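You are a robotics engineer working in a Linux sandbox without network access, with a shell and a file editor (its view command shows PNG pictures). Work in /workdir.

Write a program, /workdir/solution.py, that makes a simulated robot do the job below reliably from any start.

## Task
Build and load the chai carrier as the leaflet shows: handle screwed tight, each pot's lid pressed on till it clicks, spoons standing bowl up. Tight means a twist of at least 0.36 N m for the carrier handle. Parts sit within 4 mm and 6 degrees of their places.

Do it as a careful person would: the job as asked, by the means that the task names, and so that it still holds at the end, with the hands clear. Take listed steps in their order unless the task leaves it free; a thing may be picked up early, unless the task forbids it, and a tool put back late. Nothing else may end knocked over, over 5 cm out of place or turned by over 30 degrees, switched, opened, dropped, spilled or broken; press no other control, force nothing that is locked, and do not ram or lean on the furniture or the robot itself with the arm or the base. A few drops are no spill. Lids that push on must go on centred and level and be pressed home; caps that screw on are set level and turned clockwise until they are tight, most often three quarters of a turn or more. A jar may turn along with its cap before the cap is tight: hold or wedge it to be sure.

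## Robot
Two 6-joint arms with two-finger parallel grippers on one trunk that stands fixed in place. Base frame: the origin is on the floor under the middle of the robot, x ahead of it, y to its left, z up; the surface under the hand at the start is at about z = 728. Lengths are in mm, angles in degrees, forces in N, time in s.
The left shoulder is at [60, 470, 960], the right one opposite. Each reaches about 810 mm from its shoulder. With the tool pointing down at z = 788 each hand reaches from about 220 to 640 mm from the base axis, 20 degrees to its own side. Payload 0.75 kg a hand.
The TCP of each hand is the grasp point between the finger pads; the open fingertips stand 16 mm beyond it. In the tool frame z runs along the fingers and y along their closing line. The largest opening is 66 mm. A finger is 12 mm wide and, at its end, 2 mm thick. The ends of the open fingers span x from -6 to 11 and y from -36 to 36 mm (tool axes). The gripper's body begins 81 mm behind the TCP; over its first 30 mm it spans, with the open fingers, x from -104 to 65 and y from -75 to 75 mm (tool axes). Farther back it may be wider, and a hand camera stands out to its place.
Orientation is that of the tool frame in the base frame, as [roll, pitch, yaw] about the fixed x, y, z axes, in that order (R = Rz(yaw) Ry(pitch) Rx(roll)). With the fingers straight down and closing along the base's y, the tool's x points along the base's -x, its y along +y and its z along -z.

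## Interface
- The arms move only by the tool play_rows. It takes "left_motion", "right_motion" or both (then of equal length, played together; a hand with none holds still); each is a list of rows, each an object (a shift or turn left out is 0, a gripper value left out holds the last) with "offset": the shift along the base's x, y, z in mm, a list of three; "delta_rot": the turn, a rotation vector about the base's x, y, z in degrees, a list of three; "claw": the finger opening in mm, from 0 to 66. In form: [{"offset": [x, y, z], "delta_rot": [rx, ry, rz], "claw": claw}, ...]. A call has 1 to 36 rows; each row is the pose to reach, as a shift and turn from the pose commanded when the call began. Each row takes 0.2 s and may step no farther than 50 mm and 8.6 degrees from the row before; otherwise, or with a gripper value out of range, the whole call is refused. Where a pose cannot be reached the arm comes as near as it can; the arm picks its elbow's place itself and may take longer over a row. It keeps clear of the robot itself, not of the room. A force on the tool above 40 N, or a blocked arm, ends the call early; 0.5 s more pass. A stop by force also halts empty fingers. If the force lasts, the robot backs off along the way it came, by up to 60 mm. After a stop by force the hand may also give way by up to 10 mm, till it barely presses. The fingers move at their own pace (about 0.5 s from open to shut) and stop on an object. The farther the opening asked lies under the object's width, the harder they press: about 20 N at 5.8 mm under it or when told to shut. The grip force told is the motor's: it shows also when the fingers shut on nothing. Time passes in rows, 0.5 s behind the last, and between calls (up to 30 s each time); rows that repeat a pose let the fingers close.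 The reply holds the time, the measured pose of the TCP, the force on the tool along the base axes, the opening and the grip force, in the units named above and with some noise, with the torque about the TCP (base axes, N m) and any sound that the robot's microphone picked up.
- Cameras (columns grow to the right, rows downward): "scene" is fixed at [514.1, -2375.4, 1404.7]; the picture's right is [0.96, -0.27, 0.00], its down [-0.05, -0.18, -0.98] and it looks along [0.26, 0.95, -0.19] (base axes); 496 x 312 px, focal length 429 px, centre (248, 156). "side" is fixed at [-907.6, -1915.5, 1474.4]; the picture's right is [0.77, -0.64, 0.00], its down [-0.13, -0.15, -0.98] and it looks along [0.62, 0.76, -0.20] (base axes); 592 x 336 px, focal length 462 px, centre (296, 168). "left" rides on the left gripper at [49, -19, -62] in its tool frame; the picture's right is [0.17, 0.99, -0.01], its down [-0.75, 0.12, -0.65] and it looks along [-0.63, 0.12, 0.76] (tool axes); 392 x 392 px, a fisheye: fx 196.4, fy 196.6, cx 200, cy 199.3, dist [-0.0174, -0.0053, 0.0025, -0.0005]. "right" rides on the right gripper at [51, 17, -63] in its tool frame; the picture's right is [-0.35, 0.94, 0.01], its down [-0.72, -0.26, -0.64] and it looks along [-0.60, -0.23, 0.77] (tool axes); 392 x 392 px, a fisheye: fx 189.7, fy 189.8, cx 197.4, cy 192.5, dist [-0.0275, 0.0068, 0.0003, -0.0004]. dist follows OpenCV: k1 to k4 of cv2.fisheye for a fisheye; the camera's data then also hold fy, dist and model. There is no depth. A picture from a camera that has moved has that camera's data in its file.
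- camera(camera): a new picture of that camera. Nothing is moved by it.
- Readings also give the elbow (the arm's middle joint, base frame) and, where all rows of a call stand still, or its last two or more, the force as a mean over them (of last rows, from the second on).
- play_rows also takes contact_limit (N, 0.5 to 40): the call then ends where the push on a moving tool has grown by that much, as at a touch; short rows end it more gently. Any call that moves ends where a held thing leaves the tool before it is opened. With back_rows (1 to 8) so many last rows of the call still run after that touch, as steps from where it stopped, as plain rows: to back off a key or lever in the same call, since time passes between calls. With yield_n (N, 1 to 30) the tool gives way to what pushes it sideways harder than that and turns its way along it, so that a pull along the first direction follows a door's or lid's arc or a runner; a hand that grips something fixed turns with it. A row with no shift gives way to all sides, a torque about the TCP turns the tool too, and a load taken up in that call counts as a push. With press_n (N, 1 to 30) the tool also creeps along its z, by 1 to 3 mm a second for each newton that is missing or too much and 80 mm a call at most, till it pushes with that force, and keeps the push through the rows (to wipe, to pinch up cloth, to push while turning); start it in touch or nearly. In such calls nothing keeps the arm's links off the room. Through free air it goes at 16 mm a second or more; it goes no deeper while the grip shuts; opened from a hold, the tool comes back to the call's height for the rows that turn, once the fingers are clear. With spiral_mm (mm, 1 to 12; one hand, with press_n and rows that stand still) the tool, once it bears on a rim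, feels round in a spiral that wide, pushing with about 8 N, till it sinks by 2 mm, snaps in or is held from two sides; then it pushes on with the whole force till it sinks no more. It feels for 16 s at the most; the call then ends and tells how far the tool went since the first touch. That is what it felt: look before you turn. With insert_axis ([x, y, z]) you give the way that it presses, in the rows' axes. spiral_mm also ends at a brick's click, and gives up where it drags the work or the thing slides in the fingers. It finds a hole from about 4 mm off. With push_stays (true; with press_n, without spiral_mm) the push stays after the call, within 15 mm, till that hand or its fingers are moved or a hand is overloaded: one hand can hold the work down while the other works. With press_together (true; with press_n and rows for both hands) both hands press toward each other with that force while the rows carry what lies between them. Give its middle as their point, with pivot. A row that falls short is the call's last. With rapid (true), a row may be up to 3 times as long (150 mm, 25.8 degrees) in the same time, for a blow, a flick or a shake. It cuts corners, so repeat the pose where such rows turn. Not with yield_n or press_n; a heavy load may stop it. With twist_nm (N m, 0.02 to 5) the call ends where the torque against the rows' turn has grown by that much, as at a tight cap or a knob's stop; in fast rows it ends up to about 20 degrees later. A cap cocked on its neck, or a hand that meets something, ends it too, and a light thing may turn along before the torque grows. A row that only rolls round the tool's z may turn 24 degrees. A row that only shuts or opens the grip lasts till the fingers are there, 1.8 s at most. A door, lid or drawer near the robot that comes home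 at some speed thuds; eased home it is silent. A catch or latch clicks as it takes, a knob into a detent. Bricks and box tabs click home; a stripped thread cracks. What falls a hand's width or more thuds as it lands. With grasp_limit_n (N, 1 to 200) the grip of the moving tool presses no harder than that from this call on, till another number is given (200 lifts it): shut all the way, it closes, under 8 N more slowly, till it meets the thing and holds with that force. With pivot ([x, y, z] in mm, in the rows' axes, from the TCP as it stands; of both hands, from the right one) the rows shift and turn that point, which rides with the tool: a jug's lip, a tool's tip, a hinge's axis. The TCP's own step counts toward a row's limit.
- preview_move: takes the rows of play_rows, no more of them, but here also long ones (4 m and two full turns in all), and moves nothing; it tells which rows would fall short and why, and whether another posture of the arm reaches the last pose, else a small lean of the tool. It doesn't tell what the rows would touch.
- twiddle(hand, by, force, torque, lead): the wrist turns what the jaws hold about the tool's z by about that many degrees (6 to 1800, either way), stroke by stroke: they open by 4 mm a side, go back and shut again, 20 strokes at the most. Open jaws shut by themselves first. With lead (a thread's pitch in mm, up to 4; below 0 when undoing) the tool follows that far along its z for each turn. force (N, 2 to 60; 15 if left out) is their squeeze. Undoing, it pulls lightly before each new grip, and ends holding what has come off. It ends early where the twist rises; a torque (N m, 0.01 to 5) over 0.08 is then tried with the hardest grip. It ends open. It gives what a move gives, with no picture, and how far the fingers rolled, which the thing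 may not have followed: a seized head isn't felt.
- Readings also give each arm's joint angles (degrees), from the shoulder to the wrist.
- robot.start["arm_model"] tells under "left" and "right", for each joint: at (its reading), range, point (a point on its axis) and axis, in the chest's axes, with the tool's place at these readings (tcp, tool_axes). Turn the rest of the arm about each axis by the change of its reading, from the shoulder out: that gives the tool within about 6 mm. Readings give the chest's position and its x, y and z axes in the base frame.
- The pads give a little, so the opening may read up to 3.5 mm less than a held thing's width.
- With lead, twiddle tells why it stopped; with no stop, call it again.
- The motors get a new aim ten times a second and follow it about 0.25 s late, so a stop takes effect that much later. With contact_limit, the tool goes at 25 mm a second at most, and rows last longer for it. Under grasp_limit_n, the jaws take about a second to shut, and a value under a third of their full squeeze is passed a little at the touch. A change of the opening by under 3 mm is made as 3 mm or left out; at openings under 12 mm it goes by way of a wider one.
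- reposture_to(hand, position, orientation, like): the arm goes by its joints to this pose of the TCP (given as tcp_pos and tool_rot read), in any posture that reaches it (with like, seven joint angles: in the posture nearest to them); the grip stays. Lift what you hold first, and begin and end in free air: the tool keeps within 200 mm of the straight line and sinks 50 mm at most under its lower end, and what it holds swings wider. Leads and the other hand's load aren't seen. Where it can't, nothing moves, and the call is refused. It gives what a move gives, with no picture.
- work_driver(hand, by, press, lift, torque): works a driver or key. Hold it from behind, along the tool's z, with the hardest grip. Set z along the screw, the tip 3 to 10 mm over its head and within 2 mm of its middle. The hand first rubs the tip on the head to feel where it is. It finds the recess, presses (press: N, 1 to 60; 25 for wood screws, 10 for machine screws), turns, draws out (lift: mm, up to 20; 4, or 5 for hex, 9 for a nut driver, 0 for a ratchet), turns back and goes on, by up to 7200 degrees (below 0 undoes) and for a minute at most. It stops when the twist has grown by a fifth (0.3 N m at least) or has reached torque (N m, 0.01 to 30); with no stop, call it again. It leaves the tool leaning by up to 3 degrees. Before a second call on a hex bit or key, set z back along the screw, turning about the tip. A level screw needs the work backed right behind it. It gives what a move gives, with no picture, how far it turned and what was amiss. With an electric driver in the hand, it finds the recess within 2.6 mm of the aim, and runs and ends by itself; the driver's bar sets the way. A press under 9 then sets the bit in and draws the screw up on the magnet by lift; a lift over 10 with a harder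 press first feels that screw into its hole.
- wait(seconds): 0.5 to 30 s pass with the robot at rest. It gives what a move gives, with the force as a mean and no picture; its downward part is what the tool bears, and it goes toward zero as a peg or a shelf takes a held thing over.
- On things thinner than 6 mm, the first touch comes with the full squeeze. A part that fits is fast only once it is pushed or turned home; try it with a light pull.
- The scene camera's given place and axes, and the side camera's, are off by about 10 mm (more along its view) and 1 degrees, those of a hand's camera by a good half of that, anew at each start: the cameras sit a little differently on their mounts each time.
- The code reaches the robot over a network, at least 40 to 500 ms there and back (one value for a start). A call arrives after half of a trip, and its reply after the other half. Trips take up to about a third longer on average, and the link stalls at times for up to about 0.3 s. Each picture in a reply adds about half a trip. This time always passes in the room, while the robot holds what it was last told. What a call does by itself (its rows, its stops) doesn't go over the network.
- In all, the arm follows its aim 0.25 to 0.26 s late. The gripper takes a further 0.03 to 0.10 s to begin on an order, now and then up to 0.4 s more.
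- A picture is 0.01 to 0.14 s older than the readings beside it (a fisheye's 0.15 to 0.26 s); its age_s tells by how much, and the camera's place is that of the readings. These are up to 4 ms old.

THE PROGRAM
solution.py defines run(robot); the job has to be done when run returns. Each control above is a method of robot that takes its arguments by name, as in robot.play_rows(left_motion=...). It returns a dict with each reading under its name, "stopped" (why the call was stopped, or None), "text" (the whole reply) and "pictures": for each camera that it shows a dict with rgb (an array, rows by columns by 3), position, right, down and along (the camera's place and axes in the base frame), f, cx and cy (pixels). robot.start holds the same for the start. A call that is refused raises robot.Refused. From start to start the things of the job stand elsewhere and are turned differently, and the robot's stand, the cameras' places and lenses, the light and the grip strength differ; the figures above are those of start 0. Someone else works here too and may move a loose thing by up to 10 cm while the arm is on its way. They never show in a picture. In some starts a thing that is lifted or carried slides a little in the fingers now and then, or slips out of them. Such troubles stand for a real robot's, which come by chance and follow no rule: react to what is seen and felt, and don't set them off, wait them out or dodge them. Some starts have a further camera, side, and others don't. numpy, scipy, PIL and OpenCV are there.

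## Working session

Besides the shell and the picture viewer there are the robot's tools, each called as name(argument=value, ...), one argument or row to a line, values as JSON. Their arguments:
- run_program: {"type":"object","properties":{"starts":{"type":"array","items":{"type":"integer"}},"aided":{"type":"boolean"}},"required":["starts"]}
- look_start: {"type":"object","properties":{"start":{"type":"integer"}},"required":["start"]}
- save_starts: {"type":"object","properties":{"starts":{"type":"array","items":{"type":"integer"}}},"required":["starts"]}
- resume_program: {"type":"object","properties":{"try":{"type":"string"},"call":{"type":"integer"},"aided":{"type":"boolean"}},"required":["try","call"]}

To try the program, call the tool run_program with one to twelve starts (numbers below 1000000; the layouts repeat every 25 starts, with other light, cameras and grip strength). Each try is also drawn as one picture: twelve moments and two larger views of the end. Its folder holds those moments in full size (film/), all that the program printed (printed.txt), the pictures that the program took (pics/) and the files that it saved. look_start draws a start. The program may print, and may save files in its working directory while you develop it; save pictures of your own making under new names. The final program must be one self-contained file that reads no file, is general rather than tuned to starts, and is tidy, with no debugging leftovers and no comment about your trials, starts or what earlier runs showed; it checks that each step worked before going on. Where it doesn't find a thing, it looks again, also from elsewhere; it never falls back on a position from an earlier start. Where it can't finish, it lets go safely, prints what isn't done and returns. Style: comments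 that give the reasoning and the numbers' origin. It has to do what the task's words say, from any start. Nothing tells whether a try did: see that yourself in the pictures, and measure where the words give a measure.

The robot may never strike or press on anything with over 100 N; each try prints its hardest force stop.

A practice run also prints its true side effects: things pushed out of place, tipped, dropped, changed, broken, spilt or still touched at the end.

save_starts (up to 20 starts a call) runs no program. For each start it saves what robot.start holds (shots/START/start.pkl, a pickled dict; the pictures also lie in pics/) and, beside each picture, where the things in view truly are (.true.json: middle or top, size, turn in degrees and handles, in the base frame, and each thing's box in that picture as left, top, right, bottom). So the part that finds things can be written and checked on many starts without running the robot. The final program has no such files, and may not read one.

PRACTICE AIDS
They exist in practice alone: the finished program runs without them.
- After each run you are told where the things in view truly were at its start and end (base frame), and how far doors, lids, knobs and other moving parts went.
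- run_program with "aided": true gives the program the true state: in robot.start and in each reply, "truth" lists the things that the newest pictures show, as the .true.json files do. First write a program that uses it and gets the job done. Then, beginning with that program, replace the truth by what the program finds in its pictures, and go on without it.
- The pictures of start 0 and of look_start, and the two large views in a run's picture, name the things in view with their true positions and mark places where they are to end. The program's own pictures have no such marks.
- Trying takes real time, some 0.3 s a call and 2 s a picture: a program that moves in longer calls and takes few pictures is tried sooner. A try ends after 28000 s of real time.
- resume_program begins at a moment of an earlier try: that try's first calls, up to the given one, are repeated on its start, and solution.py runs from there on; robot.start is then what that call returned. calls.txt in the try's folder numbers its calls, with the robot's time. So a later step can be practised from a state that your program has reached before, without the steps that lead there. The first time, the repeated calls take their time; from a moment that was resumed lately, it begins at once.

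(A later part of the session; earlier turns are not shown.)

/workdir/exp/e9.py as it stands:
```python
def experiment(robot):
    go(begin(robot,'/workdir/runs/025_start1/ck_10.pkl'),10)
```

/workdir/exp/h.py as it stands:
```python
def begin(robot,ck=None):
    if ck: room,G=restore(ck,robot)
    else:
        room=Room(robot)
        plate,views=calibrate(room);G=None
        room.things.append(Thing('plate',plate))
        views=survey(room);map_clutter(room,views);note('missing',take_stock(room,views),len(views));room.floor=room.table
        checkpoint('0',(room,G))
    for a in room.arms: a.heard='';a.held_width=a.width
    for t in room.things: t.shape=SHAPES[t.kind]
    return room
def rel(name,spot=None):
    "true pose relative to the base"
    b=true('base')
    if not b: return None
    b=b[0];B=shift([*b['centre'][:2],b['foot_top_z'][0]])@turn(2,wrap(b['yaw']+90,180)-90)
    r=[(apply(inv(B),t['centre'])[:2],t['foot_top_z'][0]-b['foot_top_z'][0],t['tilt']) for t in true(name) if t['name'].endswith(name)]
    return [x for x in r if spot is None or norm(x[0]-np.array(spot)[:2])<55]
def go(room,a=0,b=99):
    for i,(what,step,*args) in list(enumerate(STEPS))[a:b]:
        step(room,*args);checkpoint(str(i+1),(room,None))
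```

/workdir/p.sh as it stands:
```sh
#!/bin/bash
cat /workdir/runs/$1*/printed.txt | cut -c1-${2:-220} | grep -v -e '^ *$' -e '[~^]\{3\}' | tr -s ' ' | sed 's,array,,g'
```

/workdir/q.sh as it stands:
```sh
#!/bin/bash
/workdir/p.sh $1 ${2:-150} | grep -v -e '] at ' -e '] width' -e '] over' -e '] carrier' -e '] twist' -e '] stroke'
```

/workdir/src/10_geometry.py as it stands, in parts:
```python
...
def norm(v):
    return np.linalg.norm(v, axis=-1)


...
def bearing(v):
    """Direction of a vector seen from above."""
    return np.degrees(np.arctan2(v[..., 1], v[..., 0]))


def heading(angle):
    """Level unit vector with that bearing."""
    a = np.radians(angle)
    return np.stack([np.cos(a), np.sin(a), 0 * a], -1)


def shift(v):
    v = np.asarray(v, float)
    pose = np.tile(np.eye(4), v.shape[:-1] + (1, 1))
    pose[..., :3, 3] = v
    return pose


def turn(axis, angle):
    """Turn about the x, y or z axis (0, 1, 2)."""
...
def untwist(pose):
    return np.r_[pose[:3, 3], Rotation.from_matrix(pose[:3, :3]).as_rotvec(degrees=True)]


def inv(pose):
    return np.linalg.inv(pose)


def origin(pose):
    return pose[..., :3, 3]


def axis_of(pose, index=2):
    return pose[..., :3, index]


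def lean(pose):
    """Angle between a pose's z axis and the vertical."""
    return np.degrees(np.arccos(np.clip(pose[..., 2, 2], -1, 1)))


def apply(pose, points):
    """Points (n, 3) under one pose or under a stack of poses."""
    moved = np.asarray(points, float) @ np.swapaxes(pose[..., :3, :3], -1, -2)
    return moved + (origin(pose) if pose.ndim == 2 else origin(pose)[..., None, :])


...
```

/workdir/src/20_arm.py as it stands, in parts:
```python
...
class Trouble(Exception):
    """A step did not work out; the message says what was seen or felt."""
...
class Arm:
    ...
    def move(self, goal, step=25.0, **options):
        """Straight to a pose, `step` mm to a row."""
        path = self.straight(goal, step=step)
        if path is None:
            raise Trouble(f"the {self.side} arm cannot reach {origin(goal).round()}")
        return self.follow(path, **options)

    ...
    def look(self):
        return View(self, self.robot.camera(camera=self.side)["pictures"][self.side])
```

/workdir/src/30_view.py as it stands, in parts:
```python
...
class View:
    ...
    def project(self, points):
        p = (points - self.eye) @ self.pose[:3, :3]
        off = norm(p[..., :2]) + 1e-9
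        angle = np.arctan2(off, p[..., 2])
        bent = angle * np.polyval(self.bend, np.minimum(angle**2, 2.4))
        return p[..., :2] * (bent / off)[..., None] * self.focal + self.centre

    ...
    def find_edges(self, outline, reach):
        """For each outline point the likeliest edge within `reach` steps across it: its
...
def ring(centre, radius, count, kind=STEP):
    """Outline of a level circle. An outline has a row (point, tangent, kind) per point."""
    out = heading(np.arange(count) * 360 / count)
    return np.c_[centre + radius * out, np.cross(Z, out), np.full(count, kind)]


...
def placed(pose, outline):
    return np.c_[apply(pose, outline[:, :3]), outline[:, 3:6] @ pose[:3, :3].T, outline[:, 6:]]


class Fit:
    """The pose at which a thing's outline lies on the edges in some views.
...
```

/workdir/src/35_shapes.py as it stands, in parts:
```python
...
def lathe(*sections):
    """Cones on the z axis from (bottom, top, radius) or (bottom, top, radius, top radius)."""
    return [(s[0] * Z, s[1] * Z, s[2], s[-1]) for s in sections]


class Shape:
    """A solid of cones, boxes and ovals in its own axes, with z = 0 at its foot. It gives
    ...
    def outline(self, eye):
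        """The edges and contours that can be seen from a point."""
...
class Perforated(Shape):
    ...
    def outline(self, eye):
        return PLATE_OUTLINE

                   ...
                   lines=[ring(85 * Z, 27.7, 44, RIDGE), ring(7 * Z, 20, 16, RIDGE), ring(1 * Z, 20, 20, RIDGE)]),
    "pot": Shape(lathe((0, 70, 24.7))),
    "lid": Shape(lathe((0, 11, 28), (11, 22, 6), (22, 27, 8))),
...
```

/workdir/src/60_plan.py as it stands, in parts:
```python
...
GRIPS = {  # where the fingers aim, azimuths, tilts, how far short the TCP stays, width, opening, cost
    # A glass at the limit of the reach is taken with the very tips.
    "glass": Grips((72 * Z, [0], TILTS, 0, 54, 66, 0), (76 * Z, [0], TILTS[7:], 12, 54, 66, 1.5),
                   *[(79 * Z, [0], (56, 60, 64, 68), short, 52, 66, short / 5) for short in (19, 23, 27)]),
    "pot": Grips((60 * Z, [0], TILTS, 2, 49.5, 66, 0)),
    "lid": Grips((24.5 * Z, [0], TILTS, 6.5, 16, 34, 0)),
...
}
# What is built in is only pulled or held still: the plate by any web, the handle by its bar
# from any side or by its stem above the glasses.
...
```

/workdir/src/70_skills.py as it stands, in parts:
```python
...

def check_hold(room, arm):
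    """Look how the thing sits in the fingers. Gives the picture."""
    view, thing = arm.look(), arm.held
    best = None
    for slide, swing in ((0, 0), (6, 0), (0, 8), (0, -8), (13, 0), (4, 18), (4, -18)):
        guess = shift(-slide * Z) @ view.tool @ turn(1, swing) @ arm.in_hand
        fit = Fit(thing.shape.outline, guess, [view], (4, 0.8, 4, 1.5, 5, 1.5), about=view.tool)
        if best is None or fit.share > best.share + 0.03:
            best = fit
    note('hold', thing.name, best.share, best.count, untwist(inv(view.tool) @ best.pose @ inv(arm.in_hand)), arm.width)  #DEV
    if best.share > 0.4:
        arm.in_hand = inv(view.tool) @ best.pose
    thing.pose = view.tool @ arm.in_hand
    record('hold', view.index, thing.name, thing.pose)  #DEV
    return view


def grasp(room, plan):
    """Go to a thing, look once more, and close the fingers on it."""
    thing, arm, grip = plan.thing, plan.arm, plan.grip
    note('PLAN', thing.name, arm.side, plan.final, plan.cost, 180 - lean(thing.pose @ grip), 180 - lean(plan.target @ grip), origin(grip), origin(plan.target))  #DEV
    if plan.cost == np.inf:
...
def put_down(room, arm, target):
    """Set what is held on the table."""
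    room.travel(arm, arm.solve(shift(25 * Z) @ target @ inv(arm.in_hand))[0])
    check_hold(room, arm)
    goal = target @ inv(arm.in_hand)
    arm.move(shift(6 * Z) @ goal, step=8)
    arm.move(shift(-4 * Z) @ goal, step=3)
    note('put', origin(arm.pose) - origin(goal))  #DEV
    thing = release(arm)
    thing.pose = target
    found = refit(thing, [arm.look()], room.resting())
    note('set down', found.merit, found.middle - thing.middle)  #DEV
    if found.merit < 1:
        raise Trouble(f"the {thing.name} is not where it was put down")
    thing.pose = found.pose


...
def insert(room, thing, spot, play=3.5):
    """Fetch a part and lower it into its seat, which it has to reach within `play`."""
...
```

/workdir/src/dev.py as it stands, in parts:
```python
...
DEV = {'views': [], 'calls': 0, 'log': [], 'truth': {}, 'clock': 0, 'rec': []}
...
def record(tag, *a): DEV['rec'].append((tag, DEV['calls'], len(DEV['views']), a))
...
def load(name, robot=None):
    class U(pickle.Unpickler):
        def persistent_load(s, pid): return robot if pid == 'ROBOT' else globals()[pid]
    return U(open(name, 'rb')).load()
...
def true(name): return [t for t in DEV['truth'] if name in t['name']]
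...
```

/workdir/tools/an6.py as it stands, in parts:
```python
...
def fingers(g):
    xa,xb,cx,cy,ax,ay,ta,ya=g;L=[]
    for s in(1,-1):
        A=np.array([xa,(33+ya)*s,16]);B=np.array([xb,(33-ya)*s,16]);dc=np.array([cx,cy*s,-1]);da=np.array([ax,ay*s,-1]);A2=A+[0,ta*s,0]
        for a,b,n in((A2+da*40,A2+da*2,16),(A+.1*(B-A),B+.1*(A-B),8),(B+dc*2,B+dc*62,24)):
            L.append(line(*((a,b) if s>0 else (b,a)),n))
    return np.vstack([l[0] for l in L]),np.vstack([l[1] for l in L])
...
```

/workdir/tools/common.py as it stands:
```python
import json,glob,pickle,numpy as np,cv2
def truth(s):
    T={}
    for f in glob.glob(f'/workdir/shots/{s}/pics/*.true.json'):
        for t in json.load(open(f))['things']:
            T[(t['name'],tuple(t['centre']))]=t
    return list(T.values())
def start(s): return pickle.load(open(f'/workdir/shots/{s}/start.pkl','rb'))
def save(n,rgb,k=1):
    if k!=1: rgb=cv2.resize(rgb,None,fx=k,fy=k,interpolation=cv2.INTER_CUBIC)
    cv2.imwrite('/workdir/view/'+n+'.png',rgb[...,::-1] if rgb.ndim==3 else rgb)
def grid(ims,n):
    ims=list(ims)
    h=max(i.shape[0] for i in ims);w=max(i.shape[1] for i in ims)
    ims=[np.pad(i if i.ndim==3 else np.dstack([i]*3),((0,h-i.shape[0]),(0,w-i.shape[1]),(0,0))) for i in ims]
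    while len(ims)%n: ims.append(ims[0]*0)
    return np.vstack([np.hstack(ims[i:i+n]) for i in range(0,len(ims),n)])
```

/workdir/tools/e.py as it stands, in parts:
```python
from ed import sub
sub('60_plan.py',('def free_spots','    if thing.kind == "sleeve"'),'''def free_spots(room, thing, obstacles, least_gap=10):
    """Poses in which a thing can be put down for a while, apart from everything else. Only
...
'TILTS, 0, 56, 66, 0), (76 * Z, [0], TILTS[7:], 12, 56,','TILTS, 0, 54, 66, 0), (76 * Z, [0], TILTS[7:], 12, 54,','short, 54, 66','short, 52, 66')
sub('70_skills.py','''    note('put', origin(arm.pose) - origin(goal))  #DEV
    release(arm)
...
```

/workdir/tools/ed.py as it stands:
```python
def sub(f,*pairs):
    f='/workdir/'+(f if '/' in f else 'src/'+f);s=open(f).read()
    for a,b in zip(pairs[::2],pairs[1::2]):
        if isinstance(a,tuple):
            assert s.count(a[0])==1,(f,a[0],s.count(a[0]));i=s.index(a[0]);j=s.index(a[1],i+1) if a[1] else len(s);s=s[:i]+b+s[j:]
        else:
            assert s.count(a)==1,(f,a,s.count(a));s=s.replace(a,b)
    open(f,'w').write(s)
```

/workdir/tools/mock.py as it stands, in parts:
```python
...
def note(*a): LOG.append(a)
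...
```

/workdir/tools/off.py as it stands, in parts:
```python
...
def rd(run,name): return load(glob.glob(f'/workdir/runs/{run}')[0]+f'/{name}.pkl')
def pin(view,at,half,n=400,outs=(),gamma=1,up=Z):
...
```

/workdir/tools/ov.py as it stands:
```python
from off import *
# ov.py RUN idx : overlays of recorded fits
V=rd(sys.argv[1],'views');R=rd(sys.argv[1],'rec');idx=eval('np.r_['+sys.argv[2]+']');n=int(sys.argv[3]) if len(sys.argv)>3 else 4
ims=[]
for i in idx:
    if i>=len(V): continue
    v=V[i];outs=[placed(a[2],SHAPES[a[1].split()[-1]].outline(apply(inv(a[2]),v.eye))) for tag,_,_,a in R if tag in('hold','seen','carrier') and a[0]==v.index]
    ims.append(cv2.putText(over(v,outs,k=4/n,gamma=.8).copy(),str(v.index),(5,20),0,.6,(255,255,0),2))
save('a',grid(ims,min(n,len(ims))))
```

```bash
cd /workdir && cat tools/mock.py tools/par.sh; ls shots | head -30; python3 -c "
import json,glob
f=glob.glob('shots/1/**/*scene.true.json',recursive=True)[0]
for t in json.load(open(f)): print(t)
" | cut -c1-260
```

```text
exec(open('/workdir/tools/off.py').read())
exec(open('/workdir/exp/h.py').read())
LOG=[];W={'w':0,'turn':0}
def note(*a): LOG.append(a)
def play(self,commands,claw=None,**o):
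    self.command=commands[-1];q=self.aim()
    if len(commands)==1: W['turn']+=q[5]-self.q[5];self.q=self.q.copy();self.q[5]=q[5]
    if claw is not None: self.width=W['w'] if claw==0 else min(claw,66)
    self.reply=dict(self.reply);self.reply[self.side+'_torque']=[0,0,.7*(W['turn']>1480)];W['rows']+=len(commands);W['calls']+=1
def follow(self,path,effort=0.,**o):
    self.q=np.array(path[-1]);self.command=forward(self.nominal,self.q);self.heard+='click';W['rows']+=len(path)+1;W['calls']+=1
    self.reply=dict(self.reply);self.reply[self.side+'_elbow']=origin(self.shoulder@turn(2,self.q[0])@turn(1,self.q[1])@shift(UPPER_ARM))
class V0: index=0
Arm.play=play;Arm.follow=follow;Arm.look=lambda s:V0();Arm.fix_command=lambda s:None
def refit(t,*a,**k): t=copy.copy(t);t.merit=2;t.in_view=1;return t
def check_hold(room,arm): arm.held.pose=arm.pose@arm.in_hand;return V0()
def locate_carrier(*a): return True
def inspect(room,t,v): t.pose=room.one('base').pose@t.seat;W['w']=17
def search(name,*a,**k): return [Thing('rest',W['rest'])]
def check_around(*a): pass
_grasp=grasp
def grasp(room,plan): W['w']=plan.width;_grasp(room,plan);W['w']=17
def load_room(d):
    room=rd(d,'room');room.failed=[];room.floor=room.table;room.fixtures.append(DECK)
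    for t in room.things: t.shape=SHAPES[t.kind];t.seat=None
    for a in room.arms: a.heard='';a.extra_trail=np.zeros((2,6));a.effort=0
    if not room.all('sleeve'): room.things.append(Thing('sleeve',shift([*[t for t in truth(20) if 'sleeve' in t['name']][0]['centre'][:2],room.table])))
    room.ground=ConvexHull(np.vstack([apply(t.pose,t.shape.corners)[:,:2] for t in room.things if t.name in STOCK])).equations
    W.update(rest=shift(-19*Z)@room.one('plate').pose,turn=0,rows=0,calls=0)
    if d.endswith('t21'): W['rest']=W['rest']@turn(2,18)
    return room
if __name__=='__main__':
  sel=eval(sys.argv[2]) if len(sys.argv)>2 else range(25)
  for d in [surveys()[i] for i in sel][int(sys.argv[1])::2]:
    room=load_room(d);t0=time.time();LOG.clear();out=''
    for what,step,*args in STEPS:
        try: step(room,*args)
        except Trouble as e:
            out=f'FAIL {what}: {e} @'+'>'.join(f.name for f in traceback.extract_tb(e.__traceback__)[2:]);dump(f'/tmp/fail{d.split("start")[1]}.pkl',room);break
    P=[l for l in LOG if l[0]=='PLAN']
    print(d.split('start')[1],f"cpu{time.time()-t0:.0f} sim{W['rows']*.2+W['calls']*.8:.0f}",*[f"{l[1].split()[-1][:2]}{l[2][0]}{l[5]:.0f}/{l[6]:.0f}{'' if l[3] else '>'}:{l[4]:.1f}" for l in P if not l[3] or l[4]>4],*[f'gap{l[1]:.0f}' for l in LOG if l[0]=='tow gap'],out,flush=True)
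#!/bin/bash
export OMP_NUM_THREADS=1 OPENBLAS_NUM_THREADS=1
(python3 "$1" 0 "${@:2}" > /tmp/a.txt 2>/tmp/ea.txt & python3 "$1" 1 "${@:2}" > /tmp/b.txt 2>/tmp/eb.txt; wait); cat /tmp/a.txt /tmp/b.txt | sed 's/np.float..//g' | sort -s -n -k1,1; cat /tmp/ea.txt /tmp/eb.txt | grep -v '[~^]\{3\}' | tail -7
0
1
10
11
12
13
14
15
16
17
18
19
2
20
21
22
23
24
25
26
27
3
4
5
6
7
8
9
time_s
things
```

```bash
cd /workdir/tools && python3 ov.py '026*' 12:16 2; python3 -c "
from common import *
for t in truth(1): print({k:v for k,v in t.items() if k!='box'})
" | cut -c1-240
```

```text
{'name': 'carrier base', 'centre': [566.0, -40.0, 757.0], 'size': [330.0, 154.0, 56.0], 'yaw': -84.0, 'tilt': 0, 'foot_top_z': [729.0, 785.0]}
{'name': 'spacer sleeve', 'centre': [516.0, -291.0, 746.0], 'size': [22.0, 22.0, 34.0], 'yaw': -34.0, 'tilt': 0, 'foot_top_z': [729.0, 763.0]}
{'name': 'ring plate', 'centre': [379.0, -43.0, 746.0], 'size': [324.0, 148.0, 3.0], 'yaw': 92.0, 'tilt': 0, 'foot_top_z': [745.0, 748.0]}
{'name': 'cutting glass', 'centre': [344.0, 206.0, 771.0], 'size': [58.0, 55.0, 85.0], 'yaw': -131.0, 'tilt': 0, 'foot_top_z': [729.0, 814.0]}
{'name': 'cutting glass', 'centre': [715.0, -369.0, 771.0], 'size': [58.0, 55.0, 85.0], 'yaw': -26.0, 'tilt': 0, 'foot_top_z': [729.0, 814.0]}
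{'name': 'cutting glass', 'centre': [532.0, 194.0, 771.0], 'size': [58.0, 55.0, 85.0], 'yaw': 2.0, 'tilt': 0, 'foot_top_z': [729.0, 814.0]}
{'name': 'cutting glass', 'centre': [480.0, 296.0, 771.0], 'size': [58.0, 55.0, 85.0], 'yaw': -136.0, 'tilt': 0, 'foot_top_z': [729.0, 814.0]}
{'name': 'cutting glass', 'centre': [419.0, -254.0, 771.0], 'size': [58.0, 55.0, 85.0], 'yaw': -137.0, 'tilt': 0, 'foot_top_z': [729.0, 814.0]}
{'name': 'cutting glass', 'centre': [610.0, 317.0, 771.0], 'size': [58.0, 55.0, 85.0], 'yaw': 9.0, 'tilt': 0, 'foot_top_z': [729.0, 814.0]}
{'name': 'white sugar pot', 'centre': [645.0, 257.0, 764.0], 'size': [50.0, 50.0, 70.0], 'yaw': -180.0, 'tilt': 0, 'foot_top_z': [729.0, 799.0]}
{'name': 'green fennel pot', 'centre': [300.0, 313.0, 764.0], 'size': [50.0, 50.0, 70.0], 'yaw': -36.0, 'tilt': 0, 'foot_top_z': [729.0, 799.0]}
{'name': 'stirring spoon', 'centre': [345.0, -321.0, 795.0], 'size': [24.0, 8.0, 120.0], 'yaw': -37.0, 'tilt': 0, 'foot_top_z': [735.0, 855.0]}
{'name': 'stirring spoon', 'centre': [352.0, -362.0, 795.0], 'size': [24.0, 8.0, 120.0], 'yaw': -47.0, 'tilt': 2, 'foot_top_z': [734.0, 855.0]}
{'name': 'carrier handle', 'centre': [347.0, -403.0, 740.0], 'size': [80.0, 26.0, 142.0], 'yaw': 73.0, 'tilt': 91, 'foot_top_z': [726.0, 755.0]}
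{'name': 'white pot lid', 'centre': [477.0, -378.0, 742.0], 'size': [56.0, 56.0, 27.0], 'yaw': -88.0, 'tilt': 0, 'foot_top_z': [729.0, 756.0]}
{'name': 'green pot lid', 'centre': [654.0, -319.0, 742.0], 'size': [56.0, 56.0, 27.0], 'yaw': 172.0, 'tilt': 0, 'foot_top_z': [729.0, 756.0]}
```

View /workdir/view/a.png

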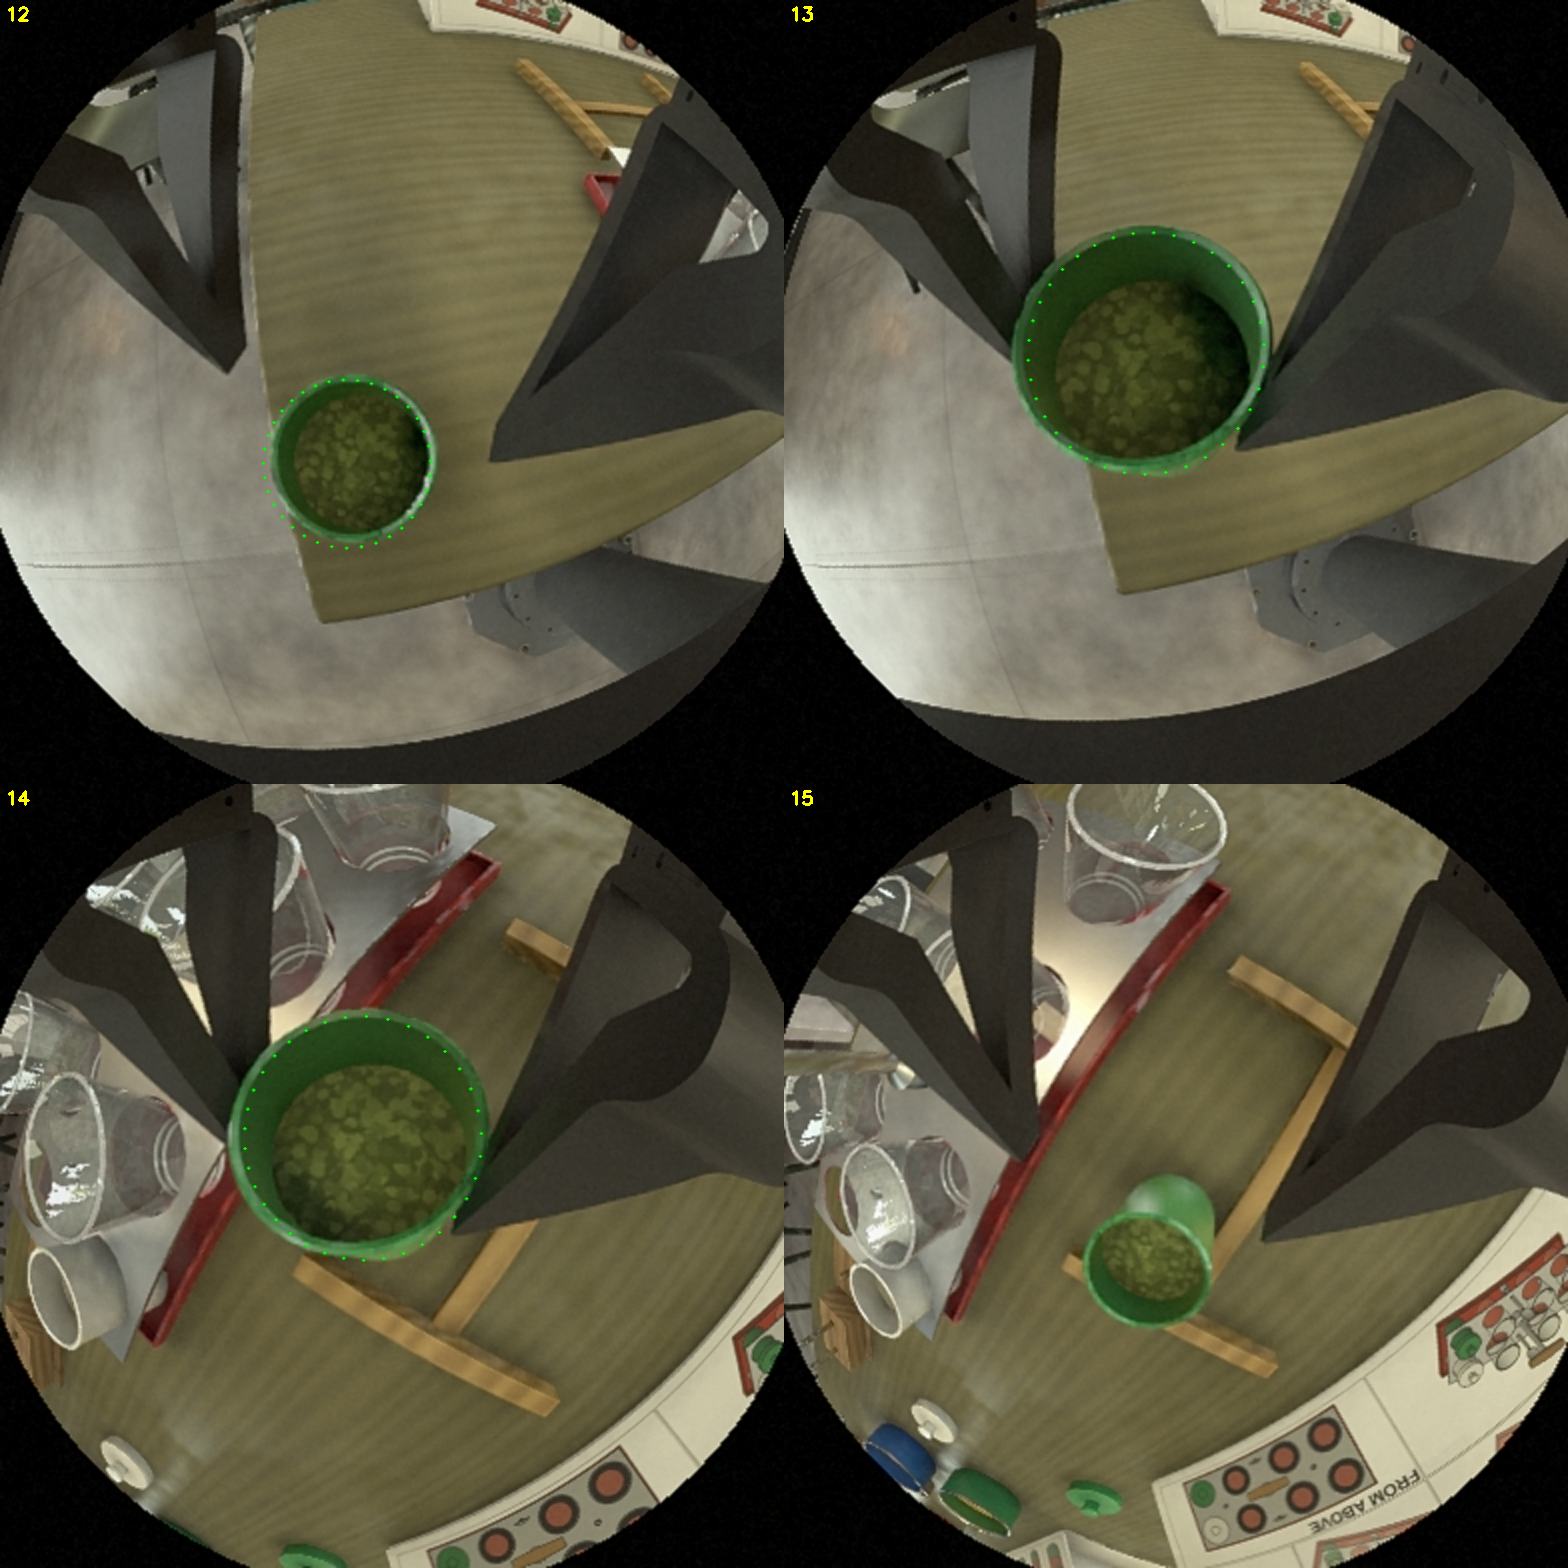

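```bash
cd /workdir/tools && cat > t22.py <<'E'
from off import *
V=rd('026*','views');R=rd('026*','rec')
recs={a[0]:a for tag,_,_,a in R if tag in('hold','seen') and 'pot' in a[1]}
print(list(recs))
ims=[]
for i in recs:
    v=V[i];P=recs[i][2]
    if i in (13,14): P=v.tool@inv(V[12].tool@shift(48*Z))@recs[12][2]
    best=[]
    for ro in (24.4,24.7,25,25.3):
      for ri in (22.6,22.9,23.2,23.5,23.8):
        S=Shape(lathe((0,70,ro)),lines=[ring(70*Z,ri,36)])
        f=max((Fit(S.outline,shift(d)@P,[v],(4,4,2,2,2,2),(4,3,2,2),about=shift(apply(P,60*Z))) for d in [0*Z,*(2*heading(np.arange(0,360,90)))]),key=lambda f:f.share)
        o=placed(f.pose,S.outline(apply(inv(f.pose),v.eye)));fo,n,w,vis=v.find_edges(o,2);m=((v.project(o[:,:3])-fo)*n).sum(1)
        best.append(((w*np.exp(-(m/.5)**2)).sum()/vis.sum(),ro,ri,f,o))
    best.sort(key=lambda b:-b[0]);print(i,[(round(b[0],2),b[1],b[2]) for b in best[:4]],best[0][3].share)
    ims.append(pin(v,apply(P,60*Z),45,380,[best[0][4]],up=X))
save('a',grid(ims,4))
E
python3 t22.py | sed 's/np.float..//g'
```

```text
[4, 5, 6, 8, 9, 10, 11, 12, 13, 14]
4 [((0.77), 25, 22.6), ((0.77), 25.3, 22.9), ((0.76), 25.3, 22.6), ((0.71), 25, 22.9)] 0.976722957581047
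5 [((0.81), 25.3, 22.9), ((0.79), 25.3, 22.6), ((0.79), 25, 22.6), ((0.76), 25.3, 23.2)] 0.9381443298969072
6 [((0.81), 25.3, 22.6), ((0.78), 25, 22.6), ((0.77), 25.3, 22.9), ((0.72), 24.4, 23.8)] 0.9604967254953286
8 [((0.69), 25.3, 22.6), ((0.66), 25.3, 22.9), ((0.63), 25, 22.6), ((0.63), 25, 23.8)] 0.8828393789438101
9 [((0.72), 25.3, 22.6), ((0.7), 25.3, 23.5), ((0.7), 25.3, 22.9), ((0.7), 25.3, 23.2)] 0.9396896362304688
10 [((0.78), 24.7, 23.8), ((0.78), 24.7, 23.5), ((0.77), 24.4, 23.8), ((0.77), 24.4, 23.5)] 0.9049392700195312
11 [((0.56), 25.3, 23.5), ((0.56), 25.3, 23.2), ((0.55), 25.3, 22.9), ((0.54), 25.3, 22.6)] 0.7830014487569646
12 [((0.67), 24.4, 22.6), ((0.65), 24.7, 22.9), ((0.64), 25, 23.2), ((0.63), 25, 22.9)] 0.8888888888888888
13 [((0.65), 25.3, 22.9), ((0.63), 24.7, 22.6), ((0.61), 24.7, 22.9), ((0.6), 25, 22.9)] 0.8951091962991301
14 [((0.67), 24.4, 22.9), ((0.66), 24.4, 23.2), ((0.66), 24.7, 23.2), ((0.65), 24.7, 23.5)] 0.8645833333333334
```

View /workdir/view/a.png

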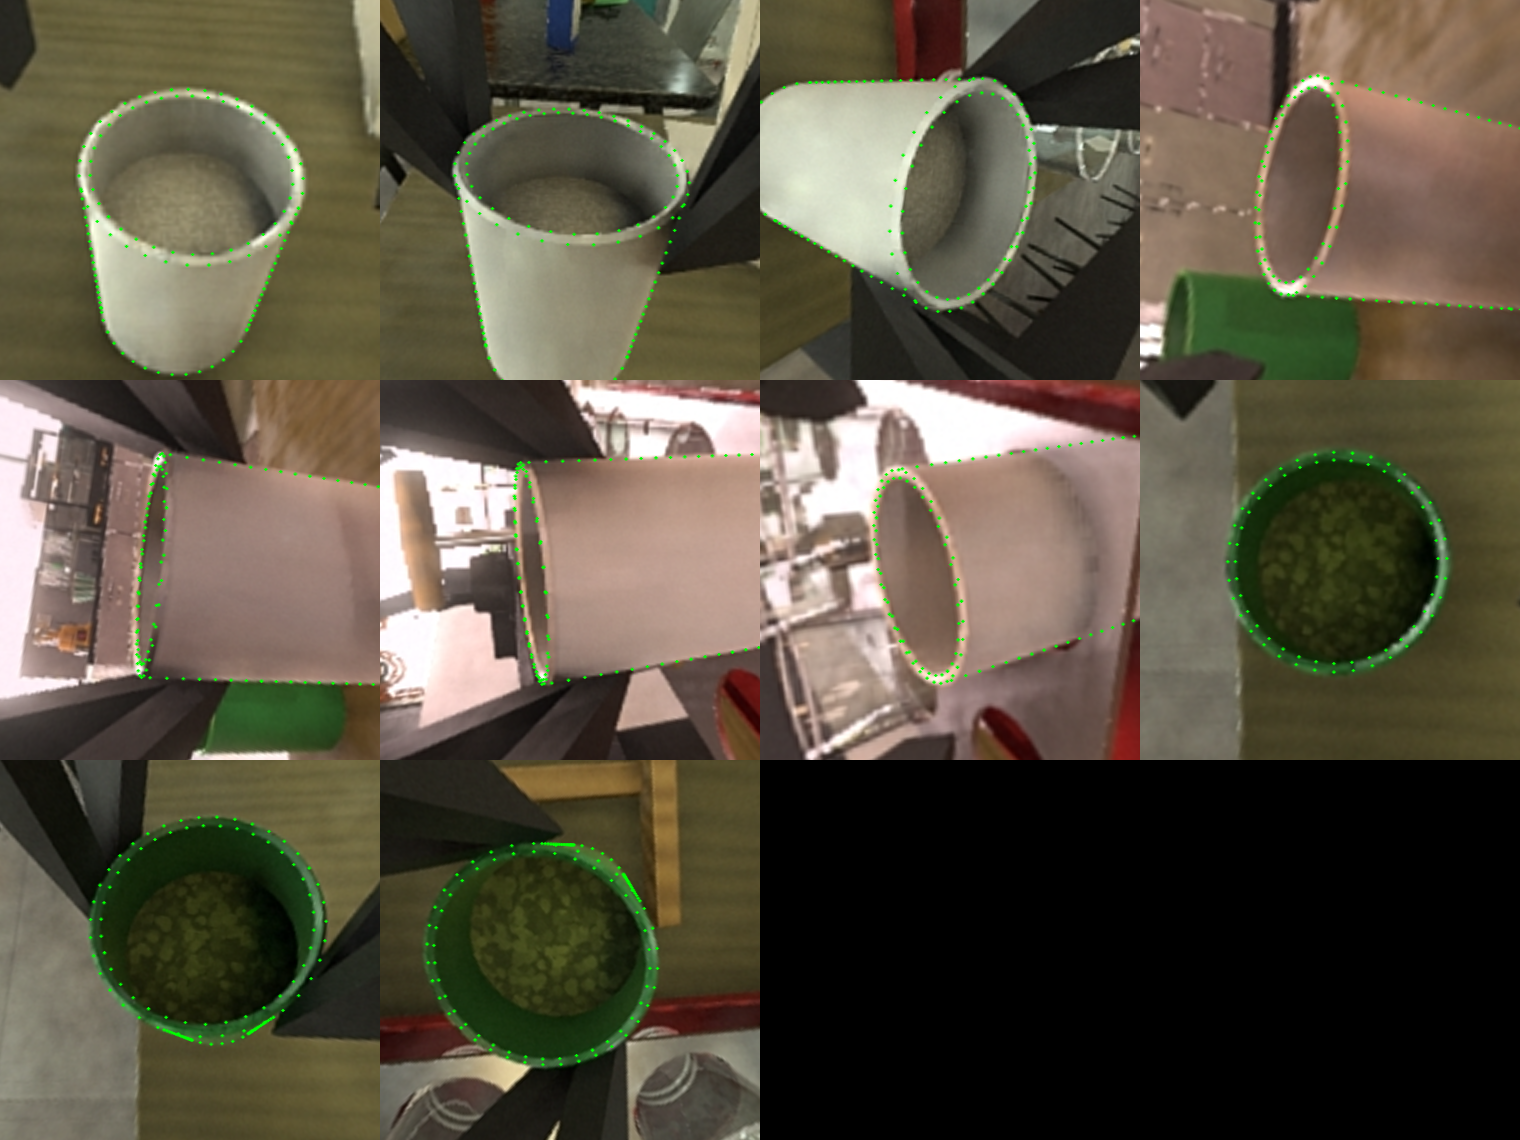

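```bash
cd /workdir && python3 - <<'E'
import sys;sys.path.insert(0,'tools')
from ed import sub
sub('35_shapes.py','"pot": Shape(lathe((0, 70, 24.7))),','"pot": Shape(lathe((0, 70, 24.9)), lines=[ring(70 * Z, 22.9, 30)]),')
sub('70_skills.py',('def check_hold','def grasp'),'''def check_hold(room, arm):
    """Look how the thing sits in the fingers. Between flat pads it can only slide, or swing
    about the closing line; the more of that, the more outline has to show it. Gives the picture."""
    view, thing = arm.look(), arm.held
    slack = np.array([4, 0.8, 4, 1.5, 5, 1.5])

    def evidence(fit):
        return fit.share * fit.count - 3 * norm(untwist(inv(view.tool) @ fit.pose @ inv(arm.in_hand)) / slack)

    best = max((Fit(thing.shape.outline, shift(-slide * Z) @ view.tool @ turn(1, swing) @ arm.in_hand,
                    [view], slack, about=view.tool)
                for slide, swing in ((0, 0), (6, 0), (0, 8), (0, -8), (13, 0), (4, 18), (4, -18))), key=evidence)
    note('hold', thing.name, best.share, best.count, untwist(inv(view.tool) @ best.pose @ inv(arm.in_hand)), arm.width)  #DEV
    if best.share > 0.4:
        arm.in_hand = inv(view.tool) @ best.pose
    thing.pose = view.tool @ arm.in_hand
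    record('hold', view.index, thing.name, thing.pose)  #DEV
    return view


''','''    note('put', origin(arm.pose) - origin(goal))  #DEV
''','''    note('put', origin(arm.pose) - origin(goal))  #DEV
    if (origin(arm.pose) - origin(goal))[2] > 7:
        arm.move(shift(30 * Z) @ arm.pose, step=10)
        raise Trouble(f"something is in the way of the {arm.held.name}")
''')
sub('60_plan.py','''# What is built in is only pulled''','''# A camera that looks straight down into a pot cannot tell whether the pot hangs upright.
GRIPS["pot"].costs += 1.5 * (norm(apply(GRIPS["pot"].poses, [[50, 0, -62]])[:, 0, :2]) < 33)
# What is built in is only pulled''')
open('exp/e9.py','w').write('''def experiment(robot):
    go(begin(robot,'/workdir/runs/026_start1/ck_12.pkl'),12)
''')
E
./build.sh exp/h.py exp/e9.py
```

```text
(no output)
```

resume_program(
  try="026_start1",
  call=564,
  aided=true,
)

```text
start 1: the program ran to its end; ended at 1005 s after 102 calls; force stops 3, the hardest at 44 N; side effects: chai sugar lid is still touched; picture: runs/027_start1/film.png
truly, at the start (base frame, mm): carrier base middle [566.0, -40.0, 757.0], turned -84.0 degrees; spacer sleeve middle [516.0, -291.0, 746.0], turned -34.0 degrees; ring plate middle [379.0, -43.0, 746.0], turned 92.0 degrees; cutting glass middle [344.0, 206.0, 771.0], turned -131.0 degrees; cutting glass middle [715.0, -369.0, 771.0], turned -26.0 degrees; cutting glass middle [532.0, 194.0, 771.0], turned 2.0 degrees; cutting glass middle [480.0, 296.0, 771.0], turned -136.0 degrees; cutting glass middle [419.0, -254.0, 771.0], turned -137.0 degrees; cutting glass middle [610.0, 317.0, 771.0], turned 9.0 degrees; white sugar pot middle [645.0, 257.0, 764.0], turned -180.0 degrees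; green fennel pot middle [300.0, 313.0, 764.0], turned -36.0 degrees; stirring spoon middle [345.0, -321.0, 795.0], turned -37.0 degrees; stirring spoon middle [352.0, -362.0, 795.0], turned -47.0 degrees; carrier handle middle [347.0, -403.0, 740.0], turned 73.0 degrees; white pot lid middle [477.0, -378.0, 742.0], turned -88.0 degrees; green pot lid middle [654.0, -319.0, 742.0], turned 172.0 degrees
truly, at the end (base frame, mm): carrier base middle [380.0, -29.0, 757.0], turned -89.0 degrees; ring plate middle [380.0, -29.0, 769.0], turned 91.0 degrees; cutting glass middle [339.0, 21.0, 776.0], turned 60.0 degrees; cutting glass middle [422.0, -77.0, 776.0], turned 84.0 degrees; cutting glass middle [419.0, 21.0, 776.0], turned -137.0 degrees; cutting glass middle [417.0, 99.0, 776.0], turned -165.0 degrees; cutting glass middle [341.0, -78.0, 776.0], turned 64.0 degrees; cutting glass middle [338.0, 97.0, 776.0], turned -11.0 degrees; white sugar pot middle [421.0, -157.0, 788.0], turned 116.0 degrees; green fennel pot middle [344.0, -159.0, 769.0], turned 23.0 degrees; stirring spoon middle [345.0, -319.0, 795.0], turned -37.0 degrees; stirring spoon middle [352.0, -361.0, 795.0], turned -47.0 degrees; carrier handle middle [380.0, -29.0, 841.0], turned -168.0 degrees; white pot lid middle [422.0, -157.0, 828.0], turned -62.0 degrees; green pot lid middle [654.0, -319.0, 742.0], turned 172.0 degrees; spoon block middle [343.0, -312.0, 747.0], turned -81.0 degrees
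```

```bash
cd /workdir && ./q.sh 027 200
```

```text
[564/0] PLAN green pot left False 5.41 7.01 7.0 [ 2.4 -1.4 61.7] [325.5 193.1 727.8]
[569/1] seen green pot 2.18 [ 1.2 -0.2 -1.2 -0. -0. 0.1]
[576/2] hold green pot 0.87 94 [-0.7 0.3 0. -0.4 0.1 0. ] 48.3
[578/3] hold green pot 0.83 94 [-0. -0. 0.1 -0.1 0. -0. ] 48.3
[580/3] put [ 0.5 -1.9 -1.5]
[583/4] set down 2.51 [ 0.3 -1.5 -1.1]
[583/4] PLAN green pot right True 2.86 41.99 42.0 [ 0. 0.5 63.2] [ 339.3 -161.9 733. ]
[588/5] seen green pot 2.32 [-0.5 3. -1.5 -0. 0. 0. ]
[594/6] hold green pot 0.89 101 [-1.9 -0.5 -1.2 -0.2 1.1 0.1] 47.2
[598/7] hold green pot 0.92 103 [-1.5 -0.1 0.6 -0.2 2.9 0.2] 47.0
[604/7] enter 1.0 [ 0.5 3.4 -0.9] [ 2.2 1.8 10.5] [-11. -7. 6.] 47.2 33.1
[605/7] enter 1.8 [ 0.1 0.1 -0.9] [12.8 8. -3.1] [ 1. 18. 25.] 47.2 33.0
[606/7] enter 2.6 [ 0. 0.5 -1.1] [-13.5 -6.8 5.1] [ 1. -24. -21.] 47.2 33.0
[607/7] enter 3.5 [ 0.4 1.6 -1.4] [-14. -6.9 6.2] [ 3. -32. -18.] 47.2 33.9
[608/7] enter None [ 1.3 0.4 -1.3] [13.2 7.7 -1.6] [ 1. 11. 25.] 47.2 32.8
[608/7] down False [ 1.3 0.4 35.7] [(([130.5, -32.3]), 39.0, 3)]
[611/8] hold green pot 1.0 62 [ 0.8 0. -1.3 0. 2.9 0. ] 47.2
[617/8] enter 1.0 [-1.7 -0.1 -8.5] [-3.6 -0.9 4.3] [ 4. 27. 20.] 47.2 33.5
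[618/8] down True [-0.7 -0.1 -0. ] [(([129.4, -37.3]), 5.0, 0)]
[621/9] INSPECT green pot 2.16 0.73 [ 1.6 -3.5 -0.3] 2.02 [(([129.4, -38.3]), 5.0, 0)]
[621/9] CHECKPOINT 13 call 621 clock 952.3
[621/9] PLAN white lid right True 0.58 0.02 0.0 [ 2.5 0.4 31. ] [ 418.9 -159.9 794.8]
[625/10] seen white lid 1.57 [-0.3 -0.3 0.8 -0. -0. -0. ]
[636/11] hold white lid 0.85 71 [ 0.3 0. -0.5 0.1 0.2 -0. ] 14.9
[638/12] hold white lid 0.81 69 [ 0.1 0.1 0.3 -0.1 -0.9 0. ] 14.9
[644/12] press 8 [-1. 1.1 5.9] [ 2.3 1.1 14.5] [-73. 16. 0.] 15.1 33.2 [(([126.7, 39.8]), 70.0, 3)]
[645/12] robot says {'heard': 'snap'}
[645/12] press 14 [-0.1 -0. -1.4] [-4.4 -4.4 15.8] [ 27. -26. -2.] 14.9 33.2 [(([127.7, 40.8]), 65.0, 0)]
[646/12] press 20 [ 0.1 -0.1 -1.7] [-4.4 -3. 25.1] [ 9. -24. -2.] 14.9 33.1 [(([127.7, 40.8]), 65.0, 0)]
[647/12] press 26 [ 0.2 -0.2 -1.9] [-6.2 -4.3 33.4] [-6. -1. 3.] 14.9 33.0 [(([127.7, 40.8]), 65.0, 0)]
[648/12] robot says {'stopped': 'stopped in row 2 (right hand): the force on the tool passed its limit at 40 N (the readings are from after the stop); the commanded pose is now the measured one', '
[648/12] press 32 [ 0.1 -0.1 -1.4] [2.7 2.2 3.8] [ 3. 5. -1.] 14.9 32.7 [(([127.7, 40.8]), 66.0, 0)]
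[649/12] robot says {'stopped': 'stopped in row 3 (right hand): the force on the tool passed its limit at 44 N (the readings are from after the stop); the commanded pose is now the measured one', '
[649/12] press None [ 0.1 -0. -1.4] [2.2 2.8 4.4] [ 4. 2. -2.] 14.9 33.0 [(([127.7, 40.8]), 66.0, 0)]
[650/12] robot says {'stops so far': '2, the hardest at 44 N'}
[650/12] down False [ 0.1 -0. -1.4] [(([127.7, 40.8]), 66.0, 0)]
[651/12] robot says {'stops so far': '2, the hardest at 44 N'}
[652/12] robot says {'stops so far': '2, the hardest at 44 N'}
[653/12] robot says {'stops so far': '2, the hardest at 44 N'}
[654/13] hold white lid 0.77 67 [ 0.2 0. -0.7 -0.1 -0.4 0. ] 14.9
[655/13] robot says {'stops so far': '2, the hardest at 44 N'}
[656/13] robot says {'stops so far': '2, the hardest at 44 N'}
[657/13] robot says {'stops so far': '2, the hardest at 44 N'}
[658/13] robot says {'stops so far': '2, the hardest at 44 N'}
[659/13] robot says {'stops so far': '2, the hardest at 44 N'}
[659/13] press 8 [-1.1 0.6 -1.2] [1.7 0.5 2.8] [-15. 33. -2.] 14.9 32.7 [(([127.7, 39.8]), 66.0, 1)]
[660/13] robot says {'stops so far': '2, the hardest at 44 N'}
[660/13] press 14 [-1.1 0.5 -1.5] [-2. -1.6 16.2] [ 11. -20. 1.] 14.9 32.7 [(([127.7, 39.8]), 65.0, 1)]
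[661/13] robot says {'stops so far': '2, the hardest at 44 N'}
[661/13] press 20 [-1.8 0.1 -2.2] [ 9.3 7.6 29.1] [-14. 46. 4.] 14.9 32.8 [(([127.7, 38.8]), 65.0, 0)]
[662/13] robot says {'stops so far': '2, the hardest at 44 N'}
[662/13] press 26 [-1.9 -0. -2.2] [-6.9 -6.2 30.3] [ 48. -25. 1.] 14.9 32.9 [(([127.7, 38.8]), 65.0, 0)]
[663/13] robot says {'stops so far': '2, the hardest at 44 N'}
[663/13] press 32 [-1.9 -0. -2.3] [-4.4 -3.9 38.5] [31. -8. -1.] 14.9 32.5 [(([127.7, 38.8]), 65.0, 0)]
[664/13] robot says {'stopped': 'stopped in row 2 (right hand): the force on the tool passed its limit at 40 N (the readings are from after the stop); the commanded pose is now the measured one', '
[664/13] press None [-2. 0.1 -1.8] [1.4 2.1 3.9] [12. -4. 1.] 14.9 33.6 [(([127.7, 38.8]), 66.0, 0)]
[665/13] robot says {'stops so far': '3, the hardest at 44 N'}
[665/13] down False [-2. 0.1 -1.8] [(([127.7, 38.8]), 66.0, 0)]
[666/13] robot says {'stops so far': '3, the hardest at 44 N'}
Traceback (most recent call last):
 File "solution.py", line 1927, in run
 try: experiment(Spy(robot))
 File "solution.py", line 1954, in experiment
 go(begin(robot,'/workdir/runs/026_start1/ck_12.pkl'),12)
 File "solution.py", line 1952, in go
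 step(room,*args);checkpoint(str(i+1),(room,None))
 File "solution.py", line 1791, in press_lid
 insert(room, room.one(colour + " lid"), [128, y, 66])
 File "solution.py", line 1648, in insert
 raise Trouble(f"the {thing.name} does not go into its place")
<run_path>.Trouble: the white lid does not go into its place
real 163 cpu 5
```

```bash
cd /workdir/tools && python3 ov.py '027*' 4:13 3; python3 - <<'E'
from off import *
V=rd('027*','views');R=rd('027*','rec')
for tag,_,_,a in R:
    if tag in('hold','seen') and 'pot' in a[1]:
        v=V[a[0]];t=[t for t in v.truth if 'fennel pot' in t['name']][0]
        print(a[0],tag,apply(a[2],35*Z),lean(a[2]),bearing(axis_of(a[2])),t['centre'],t['tilt'],'eye',v.eye)
    if tag=='carrier': print('   carrier',origin(a[2]),bearing(axis_of(a[2],0)),[ (t['centre'],t['yaw']) for t in V[a[0]].truth if 'plate' in t['name']])
E
```

```text
0 seen [301.35 310.83 761.7 ] 0.039690149289137194 87.19657238231348 [300.0, 313.0, 764.0] 0 eye [262.09 309.38 904.2 ]
1 hold [304.86 309.81 815.42] 0.6912058904201108 -172.9279789061371 [303.0, 312.0, 818.0] 1 eye [263.64 313.81 907.5 ]
2 hold [329.21 191.56 787.87] 0.30287273578838625 174.07505321230948 [328.0, 195.0, 790.0] 0 eye [292.18 208.65 880.3 ]
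4 seen [325.29 194.59 760.2 ] 0.031695819689460655 137.522401451558 [325.0, 194.0, 764.0] 0 eye [282.66  82.3  844.4 ]
5 hold [328.12 192.28 810.46] 1.3343097672266993 76.82348444384243 [328.0, 192.0, 811.0] 0 eye [296.63 112.97 853.7 ]
6 hold [ 338.36 -163.4   817.86] 3.015807803908067 147.76070396203028 [345.0, -162.0, 818.0] 1 eye [ 412.21 -208.17  858.65]
   carrier [376.68 -32.84 769.82] 90.82060422027031 [([380.0, -29.0, 769.0], 91.0)]
7 hold [ 343.03 -161.92  818.57] 3.1650427908913294 163.01046469570153 [349.0, -160.0, 819.0] 3 eye [ 415.64 -207.04  854.82]
   carrier [376.77 -32.9  769.81] 90.79934091440872 [([380.0, -29.0, 769.0], 91.0)]
8 seen [ 340.53 -164.53  767.53] 2.016192821548828 159.81719706428078 [344.0, -159.0, 769.0] 0 eye [ 448.19 -222.61  831.81]
   carrier [378.11 -32.89 769.77] 90.92246201884761 [([380.0, -29.0, 769.0], 91.0)]
   carrier [378.53 -32.72 770.56] 90.84987603110703 [([380.0, -29.0, 769.0], 91.0)]
```

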